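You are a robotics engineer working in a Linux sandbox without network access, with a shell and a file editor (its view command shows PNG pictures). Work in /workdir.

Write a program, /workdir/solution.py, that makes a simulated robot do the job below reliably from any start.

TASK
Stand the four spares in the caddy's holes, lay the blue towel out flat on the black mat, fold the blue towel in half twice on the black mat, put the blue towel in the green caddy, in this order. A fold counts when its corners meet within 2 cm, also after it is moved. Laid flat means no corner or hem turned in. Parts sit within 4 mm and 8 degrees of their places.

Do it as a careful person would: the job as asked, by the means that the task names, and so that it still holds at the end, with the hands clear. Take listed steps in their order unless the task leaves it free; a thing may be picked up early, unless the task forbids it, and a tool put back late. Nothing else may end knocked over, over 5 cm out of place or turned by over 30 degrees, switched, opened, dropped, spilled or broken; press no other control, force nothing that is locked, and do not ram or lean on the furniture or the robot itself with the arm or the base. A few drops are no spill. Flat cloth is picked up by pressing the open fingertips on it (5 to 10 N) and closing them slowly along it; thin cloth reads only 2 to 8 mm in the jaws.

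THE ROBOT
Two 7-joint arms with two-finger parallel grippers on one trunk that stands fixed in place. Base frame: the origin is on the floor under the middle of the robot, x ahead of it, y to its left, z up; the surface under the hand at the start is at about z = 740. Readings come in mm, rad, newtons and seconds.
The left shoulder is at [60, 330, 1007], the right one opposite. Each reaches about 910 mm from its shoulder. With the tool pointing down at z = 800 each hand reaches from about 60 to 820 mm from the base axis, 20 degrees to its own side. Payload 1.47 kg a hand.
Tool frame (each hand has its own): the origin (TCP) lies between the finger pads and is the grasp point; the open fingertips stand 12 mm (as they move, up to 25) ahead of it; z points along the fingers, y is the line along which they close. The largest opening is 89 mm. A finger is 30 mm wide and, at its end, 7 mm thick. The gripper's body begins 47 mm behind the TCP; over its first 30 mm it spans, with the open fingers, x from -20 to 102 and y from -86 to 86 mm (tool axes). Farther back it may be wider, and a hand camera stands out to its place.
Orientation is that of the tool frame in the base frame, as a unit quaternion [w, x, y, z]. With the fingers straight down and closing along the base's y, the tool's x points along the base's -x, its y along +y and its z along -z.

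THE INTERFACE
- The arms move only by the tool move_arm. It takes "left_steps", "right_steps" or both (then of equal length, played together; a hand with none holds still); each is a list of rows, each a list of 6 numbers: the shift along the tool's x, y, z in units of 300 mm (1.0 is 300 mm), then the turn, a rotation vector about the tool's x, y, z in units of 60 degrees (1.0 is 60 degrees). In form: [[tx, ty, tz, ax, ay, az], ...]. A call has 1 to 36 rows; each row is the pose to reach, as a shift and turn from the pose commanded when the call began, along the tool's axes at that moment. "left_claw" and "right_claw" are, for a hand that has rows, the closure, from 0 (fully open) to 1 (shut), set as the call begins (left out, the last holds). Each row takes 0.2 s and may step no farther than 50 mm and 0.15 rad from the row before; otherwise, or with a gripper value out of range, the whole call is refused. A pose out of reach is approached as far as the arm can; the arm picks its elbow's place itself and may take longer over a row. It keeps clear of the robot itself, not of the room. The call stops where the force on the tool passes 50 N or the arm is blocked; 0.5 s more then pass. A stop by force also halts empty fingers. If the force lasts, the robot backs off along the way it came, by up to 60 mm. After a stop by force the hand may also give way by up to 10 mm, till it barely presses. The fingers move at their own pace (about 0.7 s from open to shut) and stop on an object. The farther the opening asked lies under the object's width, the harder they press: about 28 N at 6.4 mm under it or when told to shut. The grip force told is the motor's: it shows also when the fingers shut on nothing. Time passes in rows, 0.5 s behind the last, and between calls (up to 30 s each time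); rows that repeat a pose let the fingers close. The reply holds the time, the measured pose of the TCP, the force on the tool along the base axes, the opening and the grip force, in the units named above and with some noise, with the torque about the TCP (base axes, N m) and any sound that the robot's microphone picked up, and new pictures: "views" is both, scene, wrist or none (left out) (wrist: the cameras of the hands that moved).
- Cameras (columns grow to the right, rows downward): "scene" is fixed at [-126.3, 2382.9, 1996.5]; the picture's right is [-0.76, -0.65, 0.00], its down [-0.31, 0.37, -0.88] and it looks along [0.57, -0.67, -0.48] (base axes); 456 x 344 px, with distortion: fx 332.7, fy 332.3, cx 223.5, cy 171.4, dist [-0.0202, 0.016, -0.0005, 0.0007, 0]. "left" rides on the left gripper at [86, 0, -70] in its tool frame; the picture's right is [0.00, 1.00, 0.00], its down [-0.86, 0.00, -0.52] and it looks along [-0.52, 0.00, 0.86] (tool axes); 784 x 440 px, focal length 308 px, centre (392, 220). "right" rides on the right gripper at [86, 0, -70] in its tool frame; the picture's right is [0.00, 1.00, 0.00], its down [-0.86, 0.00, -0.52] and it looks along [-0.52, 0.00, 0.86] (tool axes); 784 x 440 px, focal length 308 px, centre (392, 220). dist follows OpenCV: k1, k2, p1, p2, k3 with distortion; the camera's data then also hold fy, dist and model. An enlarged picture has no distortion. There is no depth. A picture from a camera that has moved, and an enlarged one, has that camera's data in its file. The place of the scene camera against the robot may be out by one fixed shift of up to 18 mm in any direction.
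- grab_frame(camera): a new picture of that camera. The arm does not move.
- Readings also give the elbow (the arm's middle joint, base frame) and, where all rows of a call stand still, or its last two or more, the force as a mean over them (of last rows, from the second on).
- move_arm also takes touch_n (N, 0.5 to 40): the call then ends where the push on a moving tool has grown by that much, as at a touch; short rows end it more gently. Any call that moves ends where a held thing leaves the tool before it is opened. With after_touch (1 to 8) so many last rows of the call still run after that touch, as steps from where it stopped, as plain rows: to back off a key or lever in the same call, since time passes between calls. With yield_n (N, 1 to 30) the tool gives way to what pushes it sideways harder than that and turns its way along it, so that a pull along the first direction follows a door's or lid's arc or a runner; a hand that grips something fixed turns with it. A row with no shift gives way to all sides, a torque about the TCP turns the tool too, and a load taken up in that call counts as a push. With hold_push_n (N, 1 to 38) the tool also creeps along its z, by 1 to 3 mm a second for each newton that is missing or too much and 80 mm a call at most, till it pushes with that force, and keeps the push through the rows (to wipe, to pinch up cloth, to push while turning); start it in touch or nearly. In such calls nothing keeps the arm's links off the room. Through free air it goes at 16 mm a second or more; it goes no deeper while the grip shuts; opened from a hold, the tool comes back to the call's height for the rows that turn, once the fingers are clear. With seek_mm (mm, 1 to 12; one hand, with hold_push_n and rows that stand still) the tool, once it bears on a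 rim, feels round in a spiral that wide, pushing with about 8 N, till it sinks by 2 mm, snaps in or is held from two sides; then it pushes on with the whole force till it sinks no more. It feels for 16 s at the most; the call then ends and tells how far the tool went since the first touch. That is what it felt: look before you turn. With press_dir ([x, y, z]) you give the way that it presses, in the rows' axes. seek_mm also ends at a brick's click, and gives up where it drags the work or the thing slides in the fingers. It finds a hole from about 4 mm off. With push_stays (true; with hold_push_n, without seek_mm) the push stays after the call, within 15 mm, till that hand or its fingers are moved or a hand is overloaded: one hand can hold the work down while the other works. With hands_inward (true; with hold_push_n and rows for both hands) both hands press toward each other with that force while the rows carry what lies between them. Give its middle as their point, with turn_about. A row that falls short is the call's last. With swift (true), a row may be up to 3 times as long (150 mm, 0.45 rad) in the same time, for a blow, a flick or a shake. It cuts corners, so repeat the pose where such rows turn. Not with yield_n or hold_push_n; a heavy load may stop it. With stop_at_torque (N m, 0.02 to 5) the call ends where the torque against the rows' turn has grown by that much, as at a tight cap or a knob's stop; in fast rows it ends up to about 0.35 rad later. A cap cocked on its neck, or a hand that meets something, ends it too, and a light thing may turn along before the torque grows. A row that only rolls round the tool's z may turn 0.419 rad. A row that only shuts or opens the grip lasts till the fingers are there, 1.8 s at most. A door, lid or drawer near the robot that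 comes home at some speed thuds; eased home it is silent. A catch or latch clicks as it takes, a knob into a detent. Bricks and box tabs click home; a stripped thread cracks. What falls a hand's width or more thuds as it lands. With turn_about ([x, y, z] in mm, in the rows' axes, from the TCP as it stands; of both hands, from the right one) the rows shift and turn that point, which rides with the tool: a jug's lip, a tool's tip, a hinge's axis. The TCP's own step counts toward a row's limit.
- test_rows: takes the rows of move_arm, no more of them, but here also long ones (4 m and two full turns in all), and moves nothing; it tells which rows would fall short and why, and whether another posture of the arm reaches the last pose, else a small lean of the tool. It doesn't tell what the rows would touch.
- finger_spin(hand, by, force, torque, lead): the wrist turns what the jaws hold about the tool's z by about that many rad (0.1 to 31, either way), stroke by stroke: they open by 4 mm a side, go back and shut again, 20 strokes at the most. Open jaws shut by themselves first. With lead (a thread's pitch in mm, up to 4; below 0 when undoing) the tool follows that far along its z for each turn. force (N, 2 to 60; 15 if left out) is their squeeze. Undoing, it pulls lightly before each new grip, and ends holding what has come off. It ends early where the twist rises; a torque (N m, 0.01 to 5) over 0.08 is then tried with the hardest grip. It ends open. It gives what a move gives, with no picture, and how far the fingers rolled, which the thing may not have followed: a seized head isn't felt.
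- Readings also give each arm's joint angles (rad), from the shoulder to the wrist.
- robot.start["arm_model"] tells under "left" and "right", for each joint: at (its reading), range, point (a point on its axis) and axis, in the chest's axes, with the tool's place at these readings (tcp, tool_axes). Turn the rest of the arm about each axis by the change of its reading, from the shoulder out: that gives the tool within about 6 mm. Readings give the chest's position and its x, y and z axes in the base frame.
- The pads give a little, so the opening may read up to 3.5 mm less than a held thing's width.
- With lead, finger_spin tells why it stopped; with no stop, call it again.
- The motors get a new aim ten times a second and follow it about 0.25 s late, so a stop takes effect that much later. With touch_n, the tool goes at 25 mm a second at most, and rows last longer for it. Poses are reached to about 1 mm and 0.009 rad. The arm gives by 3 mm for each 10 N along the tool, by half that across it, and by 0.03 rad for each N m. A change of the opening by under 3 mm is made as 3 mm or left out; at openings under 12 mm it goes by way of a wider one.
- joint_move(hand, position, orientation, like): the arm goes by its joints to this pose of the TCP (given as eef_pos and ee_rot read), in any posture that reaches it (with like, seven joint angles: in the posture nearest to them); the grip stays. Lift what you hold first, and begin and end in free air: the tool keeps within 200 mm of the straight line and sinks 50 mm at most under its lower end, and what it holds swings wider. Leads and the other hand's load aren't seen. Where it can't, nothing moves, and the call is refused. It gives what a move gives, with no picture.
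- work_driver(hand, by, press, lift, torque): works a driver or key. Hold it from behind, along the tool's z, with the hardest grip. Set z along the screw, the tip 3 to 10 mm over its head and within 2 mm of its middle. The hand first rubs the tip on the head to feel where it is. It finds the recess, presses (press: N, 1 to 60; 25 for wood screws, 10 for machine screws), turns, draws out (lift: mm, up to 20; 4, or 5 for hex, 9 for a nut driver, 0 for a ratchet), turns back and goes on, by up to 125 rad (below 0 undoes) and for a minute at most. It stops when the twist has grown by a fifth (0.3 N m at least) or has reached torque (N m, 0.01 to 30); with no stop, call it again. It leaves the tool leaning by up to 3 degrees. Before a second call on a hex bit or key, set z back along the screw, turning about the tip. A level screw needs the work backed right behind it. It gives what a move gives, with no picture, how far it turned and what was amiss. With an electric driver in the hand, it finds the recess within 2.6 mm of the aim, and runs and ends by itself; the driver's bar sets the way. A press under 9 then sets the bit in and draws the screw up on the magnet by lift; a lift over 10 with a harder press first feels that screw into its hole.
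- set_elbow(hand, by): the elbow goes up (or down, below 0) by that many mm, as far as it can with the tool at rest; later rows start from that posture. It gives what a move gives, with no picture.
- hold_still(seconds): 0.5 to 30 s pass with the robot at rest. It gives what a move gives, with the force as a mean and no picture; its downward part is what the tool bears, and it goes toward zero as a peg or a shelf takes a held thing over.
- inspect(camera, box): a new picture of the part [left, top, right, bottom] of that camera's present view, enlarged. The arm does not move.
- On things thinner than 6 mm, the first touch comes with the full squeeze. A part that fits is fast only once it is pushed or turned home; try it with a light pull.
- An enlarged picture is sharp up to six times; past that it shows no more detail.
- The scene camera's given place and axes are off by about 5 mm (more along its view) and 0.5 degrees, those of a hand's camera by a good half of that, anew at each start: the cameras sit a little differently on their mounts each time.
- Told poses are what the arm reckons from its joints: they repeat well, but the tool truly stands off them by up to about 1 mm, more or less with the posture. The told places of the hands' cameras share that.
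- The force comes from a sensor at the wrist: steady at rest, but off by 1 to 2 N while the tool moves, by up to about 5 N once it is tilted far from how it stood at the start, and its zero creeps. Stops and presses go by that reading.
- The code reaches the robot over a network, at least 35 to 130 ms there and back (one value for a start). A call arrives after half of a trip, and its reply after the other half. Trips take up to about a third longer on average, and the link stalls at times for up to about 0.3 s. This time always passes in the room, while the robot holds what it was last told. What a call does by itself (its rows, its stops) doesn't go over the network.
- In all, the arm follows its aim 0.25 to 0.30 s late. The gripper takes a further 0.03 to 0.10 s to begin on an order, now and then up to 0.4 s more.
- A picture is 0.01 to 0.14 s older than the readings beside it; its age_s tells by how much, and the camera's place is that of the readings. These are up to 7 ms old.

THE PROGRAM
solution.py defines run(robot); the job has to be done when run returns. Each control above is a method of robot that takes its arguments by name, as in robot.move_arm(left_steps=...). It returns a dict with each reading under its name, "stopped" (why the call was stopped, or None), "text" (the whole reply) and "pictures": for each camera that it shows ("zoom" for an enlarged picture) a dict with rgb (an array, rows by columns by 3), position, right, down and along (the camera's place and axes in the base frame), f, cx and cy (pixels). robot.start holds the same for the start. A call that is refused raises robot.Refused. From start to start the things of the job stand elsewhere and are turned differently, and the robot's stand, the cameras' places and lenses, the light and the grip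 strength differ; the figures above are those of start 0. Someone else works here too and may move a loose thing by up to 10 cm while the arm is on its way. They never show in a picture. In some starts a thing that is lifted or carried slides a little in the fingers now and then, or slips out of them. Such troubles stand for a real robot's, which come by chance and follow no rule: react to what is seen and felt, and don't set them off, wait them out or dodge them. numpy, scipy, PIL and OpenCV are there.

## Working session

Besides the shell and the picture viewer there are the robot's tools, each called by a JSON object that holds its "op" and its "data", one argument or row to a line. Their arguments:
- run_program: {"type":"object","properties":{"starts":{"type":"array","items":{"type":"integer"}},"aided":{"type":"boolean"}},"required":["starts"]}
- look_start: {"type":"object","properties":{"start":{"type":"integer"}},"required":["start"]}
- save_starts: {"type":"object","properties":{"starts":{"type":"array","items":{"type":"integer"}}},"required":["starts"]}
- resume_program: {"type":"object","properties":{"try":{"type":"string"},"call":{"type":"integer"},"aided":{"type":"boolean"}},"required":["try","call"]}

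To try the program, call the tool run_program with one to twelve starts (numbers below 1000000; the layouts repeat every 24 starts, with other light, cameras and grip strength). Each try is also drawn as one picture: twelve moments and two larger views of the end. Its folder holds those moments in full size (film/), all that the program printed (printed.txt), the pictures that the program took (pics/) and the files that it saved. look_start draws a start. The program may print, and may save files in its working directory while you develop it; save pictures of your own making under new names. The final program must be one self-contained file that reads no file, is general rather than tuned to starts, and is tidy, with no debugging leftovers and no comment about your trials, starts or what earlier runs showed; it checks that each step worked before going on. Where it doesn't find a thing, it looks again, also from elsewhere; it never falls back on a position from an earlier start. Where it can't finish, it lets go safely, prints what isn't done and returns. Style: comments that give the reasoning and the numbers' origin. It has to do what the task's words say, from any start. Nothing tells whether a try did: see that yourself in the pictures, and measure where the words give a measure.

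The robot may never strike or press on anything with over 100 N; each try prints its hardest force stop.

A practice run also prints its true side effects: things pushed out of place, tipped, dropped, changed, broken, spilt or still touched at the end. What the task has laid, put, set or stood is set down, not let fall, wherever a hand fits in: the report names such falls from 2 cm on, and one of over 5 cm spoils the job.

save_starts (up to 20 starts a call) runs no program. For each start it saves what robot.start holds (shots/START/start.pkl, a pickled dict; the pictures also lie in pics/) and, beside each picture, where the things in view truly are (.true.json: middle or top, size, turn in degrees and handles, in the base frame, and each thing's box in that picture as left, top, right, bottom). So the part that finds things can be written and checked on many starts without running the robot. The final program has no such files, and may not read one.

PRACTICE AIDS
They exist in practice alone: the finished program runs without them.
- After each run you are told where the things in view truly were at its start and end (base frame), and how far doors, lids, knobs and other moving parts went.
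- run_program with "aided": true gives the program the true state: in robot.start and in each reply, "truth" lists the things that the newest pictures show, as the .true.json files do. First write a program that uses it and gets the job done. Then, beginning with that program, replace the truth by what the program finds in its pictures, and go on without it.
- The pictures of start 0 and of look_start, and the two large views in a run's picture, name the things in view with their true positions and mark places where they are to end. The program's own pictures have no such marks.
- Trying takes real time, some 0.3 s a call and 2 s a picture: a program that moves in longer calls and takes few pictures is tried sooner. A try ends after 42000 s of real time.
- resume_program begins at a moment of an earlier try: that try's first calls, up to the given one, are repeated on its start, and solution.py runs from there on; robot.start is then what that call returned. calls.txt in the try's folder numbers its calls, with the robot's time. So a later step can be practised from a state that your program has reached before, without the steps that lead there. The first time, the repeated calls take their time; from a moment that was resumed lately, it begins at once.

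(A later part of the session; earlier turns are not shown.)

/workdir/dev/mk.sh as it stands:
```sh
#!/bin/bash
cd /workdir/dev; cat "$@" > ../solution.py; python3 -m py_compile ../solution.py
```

```bash
cd /workdir/src && ls -la && wc -l *.py && cat mk.sh && cat d_4fold.py
```

```text
total 196
drwxr-xr-x  3 agent agent  4096 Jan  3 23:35 .
drwxr-xr-x 13 agent agent  4096 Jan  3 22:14 ..
-rw-r--r--  1 agent agent  2846 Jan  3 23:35 _entry.py
-rw-r--r--  1 agent agent  1393 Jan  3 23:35 _v.py
-rw-r--r--  1 agent agent 20992 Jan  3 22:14 a_base.py
-rw-r--r--  1 agent agent 11739 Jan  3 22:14 b_find.py
-rw-r--r--  1 agent agent 18411 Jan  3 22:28 c_spares.py
-rw-r--r--  1 agent agent 11395 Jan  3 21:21 d_1see.py
-rw-r--r--  1 agent agent 12634 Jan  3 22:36 d_2handle.py
-rw-r--r--  1 agent agent 10014 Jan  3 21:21 d_3spread.py
-rw-r--r--  1 agent agent 19284 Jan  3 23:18 d_4fold.py
-rw-r--r--  1 agent agent  8722 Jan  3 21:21 dbg.py
-rwxr-xr-x  1 agent agent   124 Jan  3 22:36 ex.sh
-rwxr-xr-x  1 agent agent   240 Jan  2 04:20 mk.sh
-rw-r--r--  1 agent agent     0 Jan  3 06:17 none.py
drwxr-xr-x  2 agent agent  4096 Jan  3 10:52 old
-rwxr-xr-x  1 agent agent   510 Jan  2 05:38 res.sh
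-rw-r--r--  1 agent agent    80 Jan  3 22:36 states.txt
-rwxr-xr-x  1 agent agent   193 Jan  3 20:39 v.sh
-rw-r--r--  1 agent agent  1315 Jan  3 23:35 x10.py
-rw-r--r--  1 agent agent  1978 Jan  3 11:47 x4.py
-rw-r--r--  1 agent agent  1663 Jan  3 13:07 x5.py
-rw-r--r--  1 agent agent  2044 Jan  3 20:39 x6.py
-rw-r--r--  1 agent agent   138 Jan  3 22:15 x7.py
-rw-r--r--  1 agent agent   838 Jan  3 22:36 x8.py
-rw-r--r--  1 agent agent  3255 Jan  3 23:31 x9.py
    21 _entry.py
    20 _v.py
   454 a_base.py
   217 b_find.py
   375 c_spares.py
   210 d_1see.py
   260 d_2handle.py
   191 d_3spread.py
   388 d_4fold.py
   105 dbg.py
     0 none.py
    19 x10.py
    35 x4.py
    30 x5.py
    33 x6.py
     5 x7.py
    14 x8.py
    44 x9.py
  2421 total
#!/bin/bash
# usage: mk.sh entry.py  (dev build)
cd /workdir/src; cat a_base.py b_find.py c_spares.py $(ls d_*.py 2>/dev/null) dbg.py $1 > ../solution.py; python3 -m py_compile ../solution.py; python3 -m pyflakes ../solution.py 2>/dev/null


# ---------------------------------------------------------------------------------- folding

# The second fold needs a grip on both layers, and a pinch takes only the upper one. So the first
# fold is laid with its near side just over the table's edge, where it can be taken by its faces.
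OVERHANG = 27
# No fold lands to better than 10 mm or so. The upper half is laid short, so that the corners of
# both halves show, and is then slid into place.
SHORT = 36
CURL = 10                                # a corner this much higher than it should lie is ironed
# Gripped by its closed side, the folded towel's upper half draws back by 12 mm, and on the way it
# shifts 8 mm to the left. So it is given half of that as a lead, ahead and to the right.
LEAD = (6, -4)
LIMITS = (99,)


def look_closely(rig, point, layers):
    """The shape of the folded towel on the mat."""
    stand_by(rig, 'left')
    for offset in ELSEWHERE / 2:
        rig.posture('right', looking(at_height(point, MAT + 300) - [40, 0, 0] + offset))
        rig.grip('right', WIDE)
        shape = find_towel(rig.view('right'), around(point, 420), MAT + 2.5 * layers)
        if shape is not None:
            keep(shape.view, 'close'); towel(); note('box', Box.around(shape.outline)); gaps('fold%d' % (layers // 2))  #DBG
            return shape
    raise Setback('the towel is not to be seen')


def close_ups(rig, frame):
    """Two enlarged pictures of the frame's corner, slanting in from outside so that the layers' edges show."""
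    views = []
    for beyond, row in ((85, 260), (24, 166)):        # from 170 mm up that is 27 and 8 degrees aslant
        pose = looking(frame.point(z=MAT + 170) + beyond * toward(frame.heading + 45), tool(frame.heading + 45, 20))
        if not views:
            rig.posture('right', raised(pose, 10))
        rig.move({'right': pose}, WIDE, rest=2)
        views.append(rig.view('right', [232, row, 552, row + 180]))
        keep(views[-1], DBG.get('stage', '') + ' %d' % beyond); DBG['log'][-1][4]['frame'] = tuple(frame)  #DBG
    return views


def open_corner(box, layers):
    """The frame on the corner where the towel's own corners lie: ahead and to the left."""
    return Box(box.point(box.length / 2, box.width / 2, MAT + 2 * layers), box.heading, 0, 0)


def find_tips(rig, frame):
    top, others = locate_tips(close_ups(rig, frame), frame)
    state('tips %s %s' % (DBG.get('stage'), np.round([top] + others, 1).tolist()))  #DBG
    return top, others


def find_hems(rig, bench, half):
    """The y of the upper hem and of the towel's outline, where they go over the table's edge."""
    frame = open_corner(half, 2)
    frame = frame._replace(centre=frame.point(bench.edge + 35 - frame.centre[0], 0, CLOTH))
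    rays = np.array([[frame.point(ahead, left, CLOTH) for left in np.arange(-65, 20, 0.5)] for ahead in np.arange(-32, 10, 0.7)])
    hems = np.mean([trace_layers(view, rays) for view in close_ups(rig, frame)], 0)[:, :20, 1].mean(1)
    state('hems %s' % hems.round(1).tolist())  #DBG
    return hems


def fold_once(rig, bench, shape):
    """Pinches up the towel's short middle line, so that its halves hang side by side, and lays them down."""
    corners = sorted((corner.point for corner in shape.corners), key=lambda point: point[0])
    near, far = (np.mean(pair, 0) + [0, SHORT / 2, 0] for pair in (corners[:2], corners[2:]))
    way = unit(far - near)
    # One hand works behind the other; with these leans the arms' middles stay 150 mm apart.
    # A leaning finger touches with its near edge, so the two spots are not equally far in.
    leans = {'right': 15, 'left': 28}
    spots = {'right': far - 25 * way, 'left': near + 13 * way + [0, 2, 0]}
    pinch(rig, {hand: (spots[hand], tool(heading_of(way), leans[hand])) for hand in leans})
    xs = {hand: bench.edge - OVERHANG + 0.98 * (rig.position(hand) + [25, 0, 0] - near) @ way for hand in HANDS}
    hems = bench.mat.centre[1] + LENGTH / 4

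    def routes(*stages):
        return {hand: [(np.array([xs[hand], hems - right, MAT + height]), turn([1, 0, 0], tilt) @ tool(0, leans[hand]))
                       for right, height, tilt in stages] for hand in HANDS}

    rig.move(routes((hems - near[1], 110, 0), (-20, 208, 0), (-78, 232, 0)), rest=4)
    # The hems touch the mat at a height of 190 mm. The hands keep moving on from before that,
    # so that both hems trail and neither is rolled under.
    rig.move(routes((-68, 211, 0), (-5, 168, 0)), step=10)
    towel('trailing')  #DBG
    rig.move(routes((85, 90, 8), (LENGTH / 2, 38, 15)), step=20)
    check_cloth(rig, HANDS)
    release(rig, HANDS)
    return Box.around(look_closely(rig, np.array([bench.edge + 100, hems - LENGTH / 4]), 2).outline)


def slide_corner(rig, frame, tip, shift):
    """Slides the top layer by its corner; it springs back by 2 mm."""
    shift = at_height(shift, 0)
    if np.linalg.norm(shift) > 32:
        raise Setback('the layers lie too far askew')
    slide(rig, frame._replace(centre=tip).point(-22, -16), shift + 2 * unit(shift))


def match_hems(rig, bench, half):
    """Slides the upper half on to the lower; returns their far corner, and the y of their hems at the table's edge."""
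    DBG['stage'] = 'far'  #DBG
    frame = open_corner(half, 2)
    for again in (True, False):
        top, others = find_tips(rig, frame)
        if not others:
            raise Setback('the corner of the lower half does not show')
        bottom = max(others, key=lambda tip: tip @ toward(frame.heading + 65))
        curled = [tip for tip in (bottom, top) if again and tip[2] > CLOTH + CURL]
        if not curled:
            break
        for tip in curled:
            iron(rig, tip, frame.heading + 45)
    # Cloth can only be pulled: so toward the robot at its near end, and away from it at its far end.
    back = min(bottom[0] - top[0], 0) - 1
    for _ in range(3):
        DBG['stage'] = 'near'  #DBG
        upper, outline = find_hems(rig, bench, half)
        DBG['stage'] = 'far'  #DBG
        if outline - upper < 7 and not back:
            check_gap(distance(top[:2], bottom[:2]), 11)
            return (top + bottom) / 2, (upper + outline) / 2
        # The far end follows by up to 0.9 as much, and must not overshoot.
        left = min(outline - upper - 1, max(bottom[1] - top[1], 0) + 12)
        slide(rig, np.array([bench.edge + 45, upper - 16, 0]), np.array([back, left, 0]))
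        back = 0
        for again in (True, True, False):
            top = find_tips(rig, frame)[0]
            if not again or distance(top[:2], bottom[:2]) < 5:
                break
            slide_corner(rig, frame, top, bottom - top)
    raise Setback('the halves would not match')


def gap_between(tips):
    return max(distance(*pair) for pair in combinations(tips, 2))


def check_gap(gap, limit):
    if gap > limit:
        raise Setback(f'the corners lie {gap:.0f} mm apart')


def square_up(rig, pile, lowest):
    """Irons the top corner and slides the upper half to its lead over the lowest corner; returns the corners' gap."""
    frame, irons = open_corner(pile, 4), 1
    goal = frame._replace(centre=lowest).point(*LEAD)
    for again in (True, True, True, False):
        top, others = find_tips(rig, frame)
        # A corner that shows ahead of the lowest is the third layer's, which slides with the top one.
        upper = np.mean([top] + [tip for tip in others if (tip - lowest) @ toward(frame.heading) > 4][:1], 0)
        if again and irons and top[2] > CLOTH + 3 + CURL:
            irons -= 1
            iron(rig, top, frame.heading + 45)
        elif again and distance(upper[:2], goal[:2]) > 6:
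            slide_corner(rig, frame, top, goal - upper)
        else:
            break
    gap = gap_between([top, *others, at_height(lowest, CLOTH)])
    gaps('%s(%d)' % (DBG.get('stage'), gap))  #DBG
    return gap


def tidy_up(rig, pile):
    """Slides the upper half up again if the move has drawn it back; returns the corners' gap.

    On the caddy's smooth floor the second layer comes along by half and covers the lowest. So the
    slide is kept short, and the lowest corner is taken to be where it was seen at first.
    """
    frame, lowest = open_corner(pile, 4), None
    for again in (True, False):
        top, others = find_tips(rig, frame)
        if lowest is None:
            lowest = at_height(max([top, *others], key=lambda tip: tip @ toward(frame.heading)), CLOTH + 1)
        gap = gap_between([top, *others, lowest])
        gaps('%s(%d)' % (DBG.get('stage'), gap))  #DBG
        if not again or gap < 14.5 or distance(top[:2], lowest[:2]) < 8:
            return gap
        slide_corner(rig, frame, top, 0.6 * (lowest - top))


def by_faces(hand, tip, pitch, opening=0.):
    """The pose with the lower fingertip at `tip`, the fingers pointing ahead and `pitch` below level.

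    The cameras are outward. The wrist gets straight at a pitch of 57 degrees; with cos 57 = 0.55 of
    the arm's bearing as its slant, the hand is then in the arm's plane and the forearm need not turn over.
    """
    slant = 0.55 * bearing(hand, (540, tip[1]))
    axes = turn([0, 1, 0], pitch) @ turn(UP, slant) @ tool(0, 90, -90 * SIDE[hand])
    return np.array(tip, float) - axes @ [0, -SIDE[hand] * opening / 2, finger_length(opening)], axes


def bending_up(hand, y):
    """Two poses between which the wrist goes from bent down to bent up within the arm's plane."""
    return [outstretched(hand, (x, y, MAT + height), lean, -90 * SIDE[hand]) for x, height, lean in ((500, 230, 15), (460, 130, 55))]


LEVEL = 29                               # any nearer to level, the forearm meets the trunk


def take_near_side(rig, edge, grips):
    """Scoops up the side that droops over the table's edge and grips it at {hand: point}."""
    def routes(hands, *stages):
        return {hand: [by_faces(hand, (edge - back if back else grips[hand][0], grips[hand][1], grips[hand][2] + up), LEVEL, opening)
                       for back, up, opening in stages] for hand in hands}

    for hand in ('right', 'left'):
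        rig.posture(hand, bending_up(hand, grips[hand][1])[0])
    rig.move({hand: bending_up(hand, grips[hand][1]) + route for hand, route in routes(HANDS, (50, 40, 75)).items()}, 75)
    hands = HANDS
    for gap in (7, 10, 5):
        rig.move(routes(hands, (50, -42, 75)), 75)
        # Drawing back as it rises, a finger straightens the cloth rather than rucking it.
        rig.move(routes(hands, (gap, -42, 75), (gap, -28, 75), (None, 0, 75)), step=5, touch_n=4)
        note('scooped', gap, rig.stopped)  #DBG
        if not rig.stopped:
            for opening in (50, 25, 0):
                rig.move(routes(hands, (None, 0, opening)), opening, rest=2)
            note('held', [rig.opening(hand) for hand in HANDS], why(rig), rig.reply['right_elbow']); towel()  #DBG
            hands = [hand for hand in hands if not EMPTY < rig.opening(hand) < 6]     # a crumpled corner reads 10 mm
            if not hands:
                return
            rig.move(routes(hands, (None, 0, 25)), 25, rest=2)
        rig.move(routes(hands, (55, -10, 25)), step=15)
    raise Setback('the side at the edge could not be gripped')


# The way of the fingertips in the second fold: the part of the way across, the height and the hands'
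# pitch. The arc is flattened to 90 mm from 107, to leave the other half in peace.
TURN_OVER = ((0.04, 22, 35), (0.17, 53, 45), (0.34, 77, 58), (0.52, 86, 70), (0.7, 78, 80), (0.88, 52, 88), (1, 16, 94))


def fold_again(rig, bench, half, corner, hem):
    """Turns the near half over on to the far half by its two corners."""
    inside = {'left': 14, 'right': LENGTH / 2 - 18}
    fars = {hand: Box(corner, half.heading, 0, 0).point(0, -inside[hand], TABLE + 2) for hand in HANDS}
    # The jaws take 12 mm of the side. Let go from 18 mm up, that falls forward by 30 mm.
    grips = {hand: np.array([fars[hand][0] - WIDTH + 12, hem - inside[hand], TABLE + 2]) for hand in HANDS}
    if max(grip[0] for grip in grips.values()) > bench.edge:
        raise Setback('too little of the towel is over the edge')
    grips = {hand: np.minimum(grip, [bench.edge - 4, np.inf, np.inf]) for hand, grip in grips.items()}
    starts = {hand: grip + [3, 0, 0] for hand, grip in grips.items()}
    ends = {hand: far + [LEAD[0] + 3 - 30, 0, 0] for hand, far in fars.items()}
    note('ends', ends, starts, half)  #DBG
    try:
        take_near_side(rig, bench.edge, grips)
        rig.move({hand: [by_faces(hand, starts[hand] + part * (ends[hand] - starts[hand]) + up * UP, pitch)
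                         for part, up, pitch in TURN_OVER] for hand in HANDS}, step=15, rest=1)
        towel('landed')  #DBG
        check_cloth(rig, HANDS)
    except Setback:
        rig.grip(HANDS, 14)
        rig.move({hand: [(rig.position(hand) - 25 * rig.axes(hand)[:, 2], None), *bending_up(hand, starts[hand][1])[::-1]]
                  for hand in HANDS})
        rig.grip(HANDS, WIDE)
        raise
    # Going on ahead, the near fingers stroke the hems down.
    rig.grip(HANDS, 20)
    rig.move({hand: [by_faces(hand, ends[hand] + [ahead, 0, up], pitch) for ahead, up, pitch in ((25, 22, 85), (25, 100, 70))]
              for hand in HANDS}, step=15)
    shape = look_closely(rig, half.point(WIDTH / 4), 4)
    note('shadows', shape.shadows() * 1000)  #DBG
    if shape.shadows() > 0.09:                        # wrinkles give up to 0.07, a loose flap 0.1 or more
        raise Setback('a layer was left behind')
    return Box.around(shape.outline)


def carry(rig, pile, floor):
    """Takes the folded towel by its closed side and lays it in the caddy, the open side first."""
    # A deep bite arches the layers up instead, and that draws the top one back.
    for bite in DBG.get('bites', (20, 25, 15)):
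        shape = look_closely(rig, pile.centre, 4)
        pile = Box.around(shape.outline)
        side = pile.point(-pile.length / 2)
        side = side - shape.depth(side) * toward(pile.heading)
        if DBG.get('flatten'):
            press_on(rig, side + 5 * toward(pile.heading), 20, pile.heading - 90); rig.rise('right', 50); side = side - 2 * toward(pile.heading)
        scrape(rig, side, toward(pile.heading), bite)
        state('scraped %d %.1f' % (bite, rig.opening('right'))); DBG.setdefault('op', []).append(rig.opening('right'))  #DBG
        if 3.2 < rig.opening('right') < 6.5 or bite == DBG['bites'][-1] and rig.opening('right') > 2.3:
            break
        rig.move({'right': (rig.position('right') - 10 * UP - 8 * toward(pile.heading), None)})
        release(rig, ['right'])
    else:
        raise Setback('the folded towel could not be gripped')

    def route(*stages):
        return {'right': [raised(touching(floor.point(ahead, left), tool(floor.heading) @ turn([-1, 0, 0], tilt), 0), height)
                          for ahead, left, height, tilt in stages]}

    # Hanging free, the layers would spread. So the open side trails all the way: round a bend on the mat,
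    # in which the corners are on the outside, and then over the caddy's rim.
    pivot = at_height(rig.position('right'), MAT + finger_length(0) + 20) + 45 * toward(pile.heading - 90)
    rig.move({'right': [(pivot + 45 * toward(pile.heading + 90 + angle), tool(pile.heading - 90 + angle))
                        for angle in range(0, 91, 15)]}, step=12)
    state('turned')  #DBG
    rim = floor.width / 2
    rig.move(route((-15, rim + 85, 21, 0), (-10, rim + 50, 43, 0), (-5, rim - 15, 43, 0)), step=10)
    state('on rim')  #DBG
    # At the end the hand tilts, to keep its body off the wall behind the caddy.
    rig.move(route((0, rim - 50, 29, 5), (5, 31 - rim, 10, 14)), step=10)
    state('laid')  #DBG
    check_cloth(rig, ['right'])
    release(rig, ['right'], 26)


def look_into(rig, floor):
    """The towel's shape in the caddy, or None."""
    rig.posture('right', looking(floor.point(-40, 0, MAT + 300)))
    rig.grip('right', WIDE)
    shape = find_towel(rig.view('right'), floor._replace(width=floor.width + 60), CADDY_FLOOR + 10)
    if shape: keep(shape.view, 'in'); towel(); note('box', Box.around(shape.outline, 90)); gaps('in')  #DBG
    return shape


def fetch_back(rig, floor):
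    """Takes the towel out of the caddy again, if it is there; returns where it was let go."""
    shape = look_into(rig, floor)
    if shape is None:
        return None
    spots = [floor.point(ahead, left) for ahead in range(-60, 41, 10) for left in range(-30, 31, 10)]
    pinch(rig, {'right': (max(spots, key=shape.depth), tool(floor.heading + 90))})
    rig.move({'right': (at_height(rig.position('right'), MAT + 360), None)})
    return lay_in_row(rig, 'right')


def stow(rig, pile, floor):
    """Lays the folded towel in the caddy; returns the rectangle round it."""
    carry(rig, pile, floor)
    shape = look_into(rig, floor)
    if shape is None or not floor.holds(shape.outline, 2).all():
        raise Setback('the towel is not wholly in the caddy')
    return Box.around(shape.outline, floor.heading + 90)


def do_towel(rig, bench, done):
    """Spreads, folds and stows the towel; whatever goes wrong after the spreading, it starts afresh."""
    held, floor = None, None
    for limit in LIMITS:
        done[1:] = []
        try:
            held, floor = floor and fetch_back(rig, floor) or held, None
        except Setback as setback:
            recover(rig, bench, setback)
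            continue
        shape = spread(rig, bench, held)
        done.append(STEPS[1])
        DBG.pop('order', 0); state('flat')  #DBG
        try:
            half = fold_once(rig, bench, shape)
            corner, hem = match_hems(rig, bench, half)
            half = Box.around(look_closely(rig, half.centre, 2).outline)
            pile = fold_again(rig, bench, half, corner, hem)
            DBG['stage'] = 'pile'  #DBG
            check_gap(square_up(rig, pile, corner), limit)
            done.append(STEPS[2])
            floor = compartment_of(search(rig, find_caddy, 'the caddy'))
            note('floor', floor)  #DBG
            DBG['stage'] = 'caddy'  #DBG
            check_gap(tidy_up(rig, stow(rig, pile, floor)), limit)
            look_into(rig, floor)  #DBG
            done.append(STEPS[3])
            return
        except Setback as setback:
            held = recover(rig, bench, setback) or [bench.mat.point(bench.mat.length / 2)]
    raise Setback('the towel would not stay folded')


# ---------------------------------------------------------------------------------- the job

STEPS = ('standing the spares in the caddy', 'laying the towel flat', 'folding the towel twice',
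         'putting the towel in the caddy')


def run(robot):
    rig, done = Rig(robot), []
    try:
        bench = set_up(rig)
        missing = stand_spares(rig, bench.mat)
        if missing:                                   # the towel would be spread over them
            raise Setback(f'the {" and the ".join(missing)} could not be seated')
        done.append(STEPS[0])
        do_towel(rig, bench, done)
        print('The job is done.')
    except Setback as setback:                        # each step has already freed the hands
        print(f'Giving up: {setback}. Not done: {", ".join(STEPS[len(done):])}.')
    finally: say(DBG.get('areas'), DBG.get('gaps')); dbg_end()  #DBG
```

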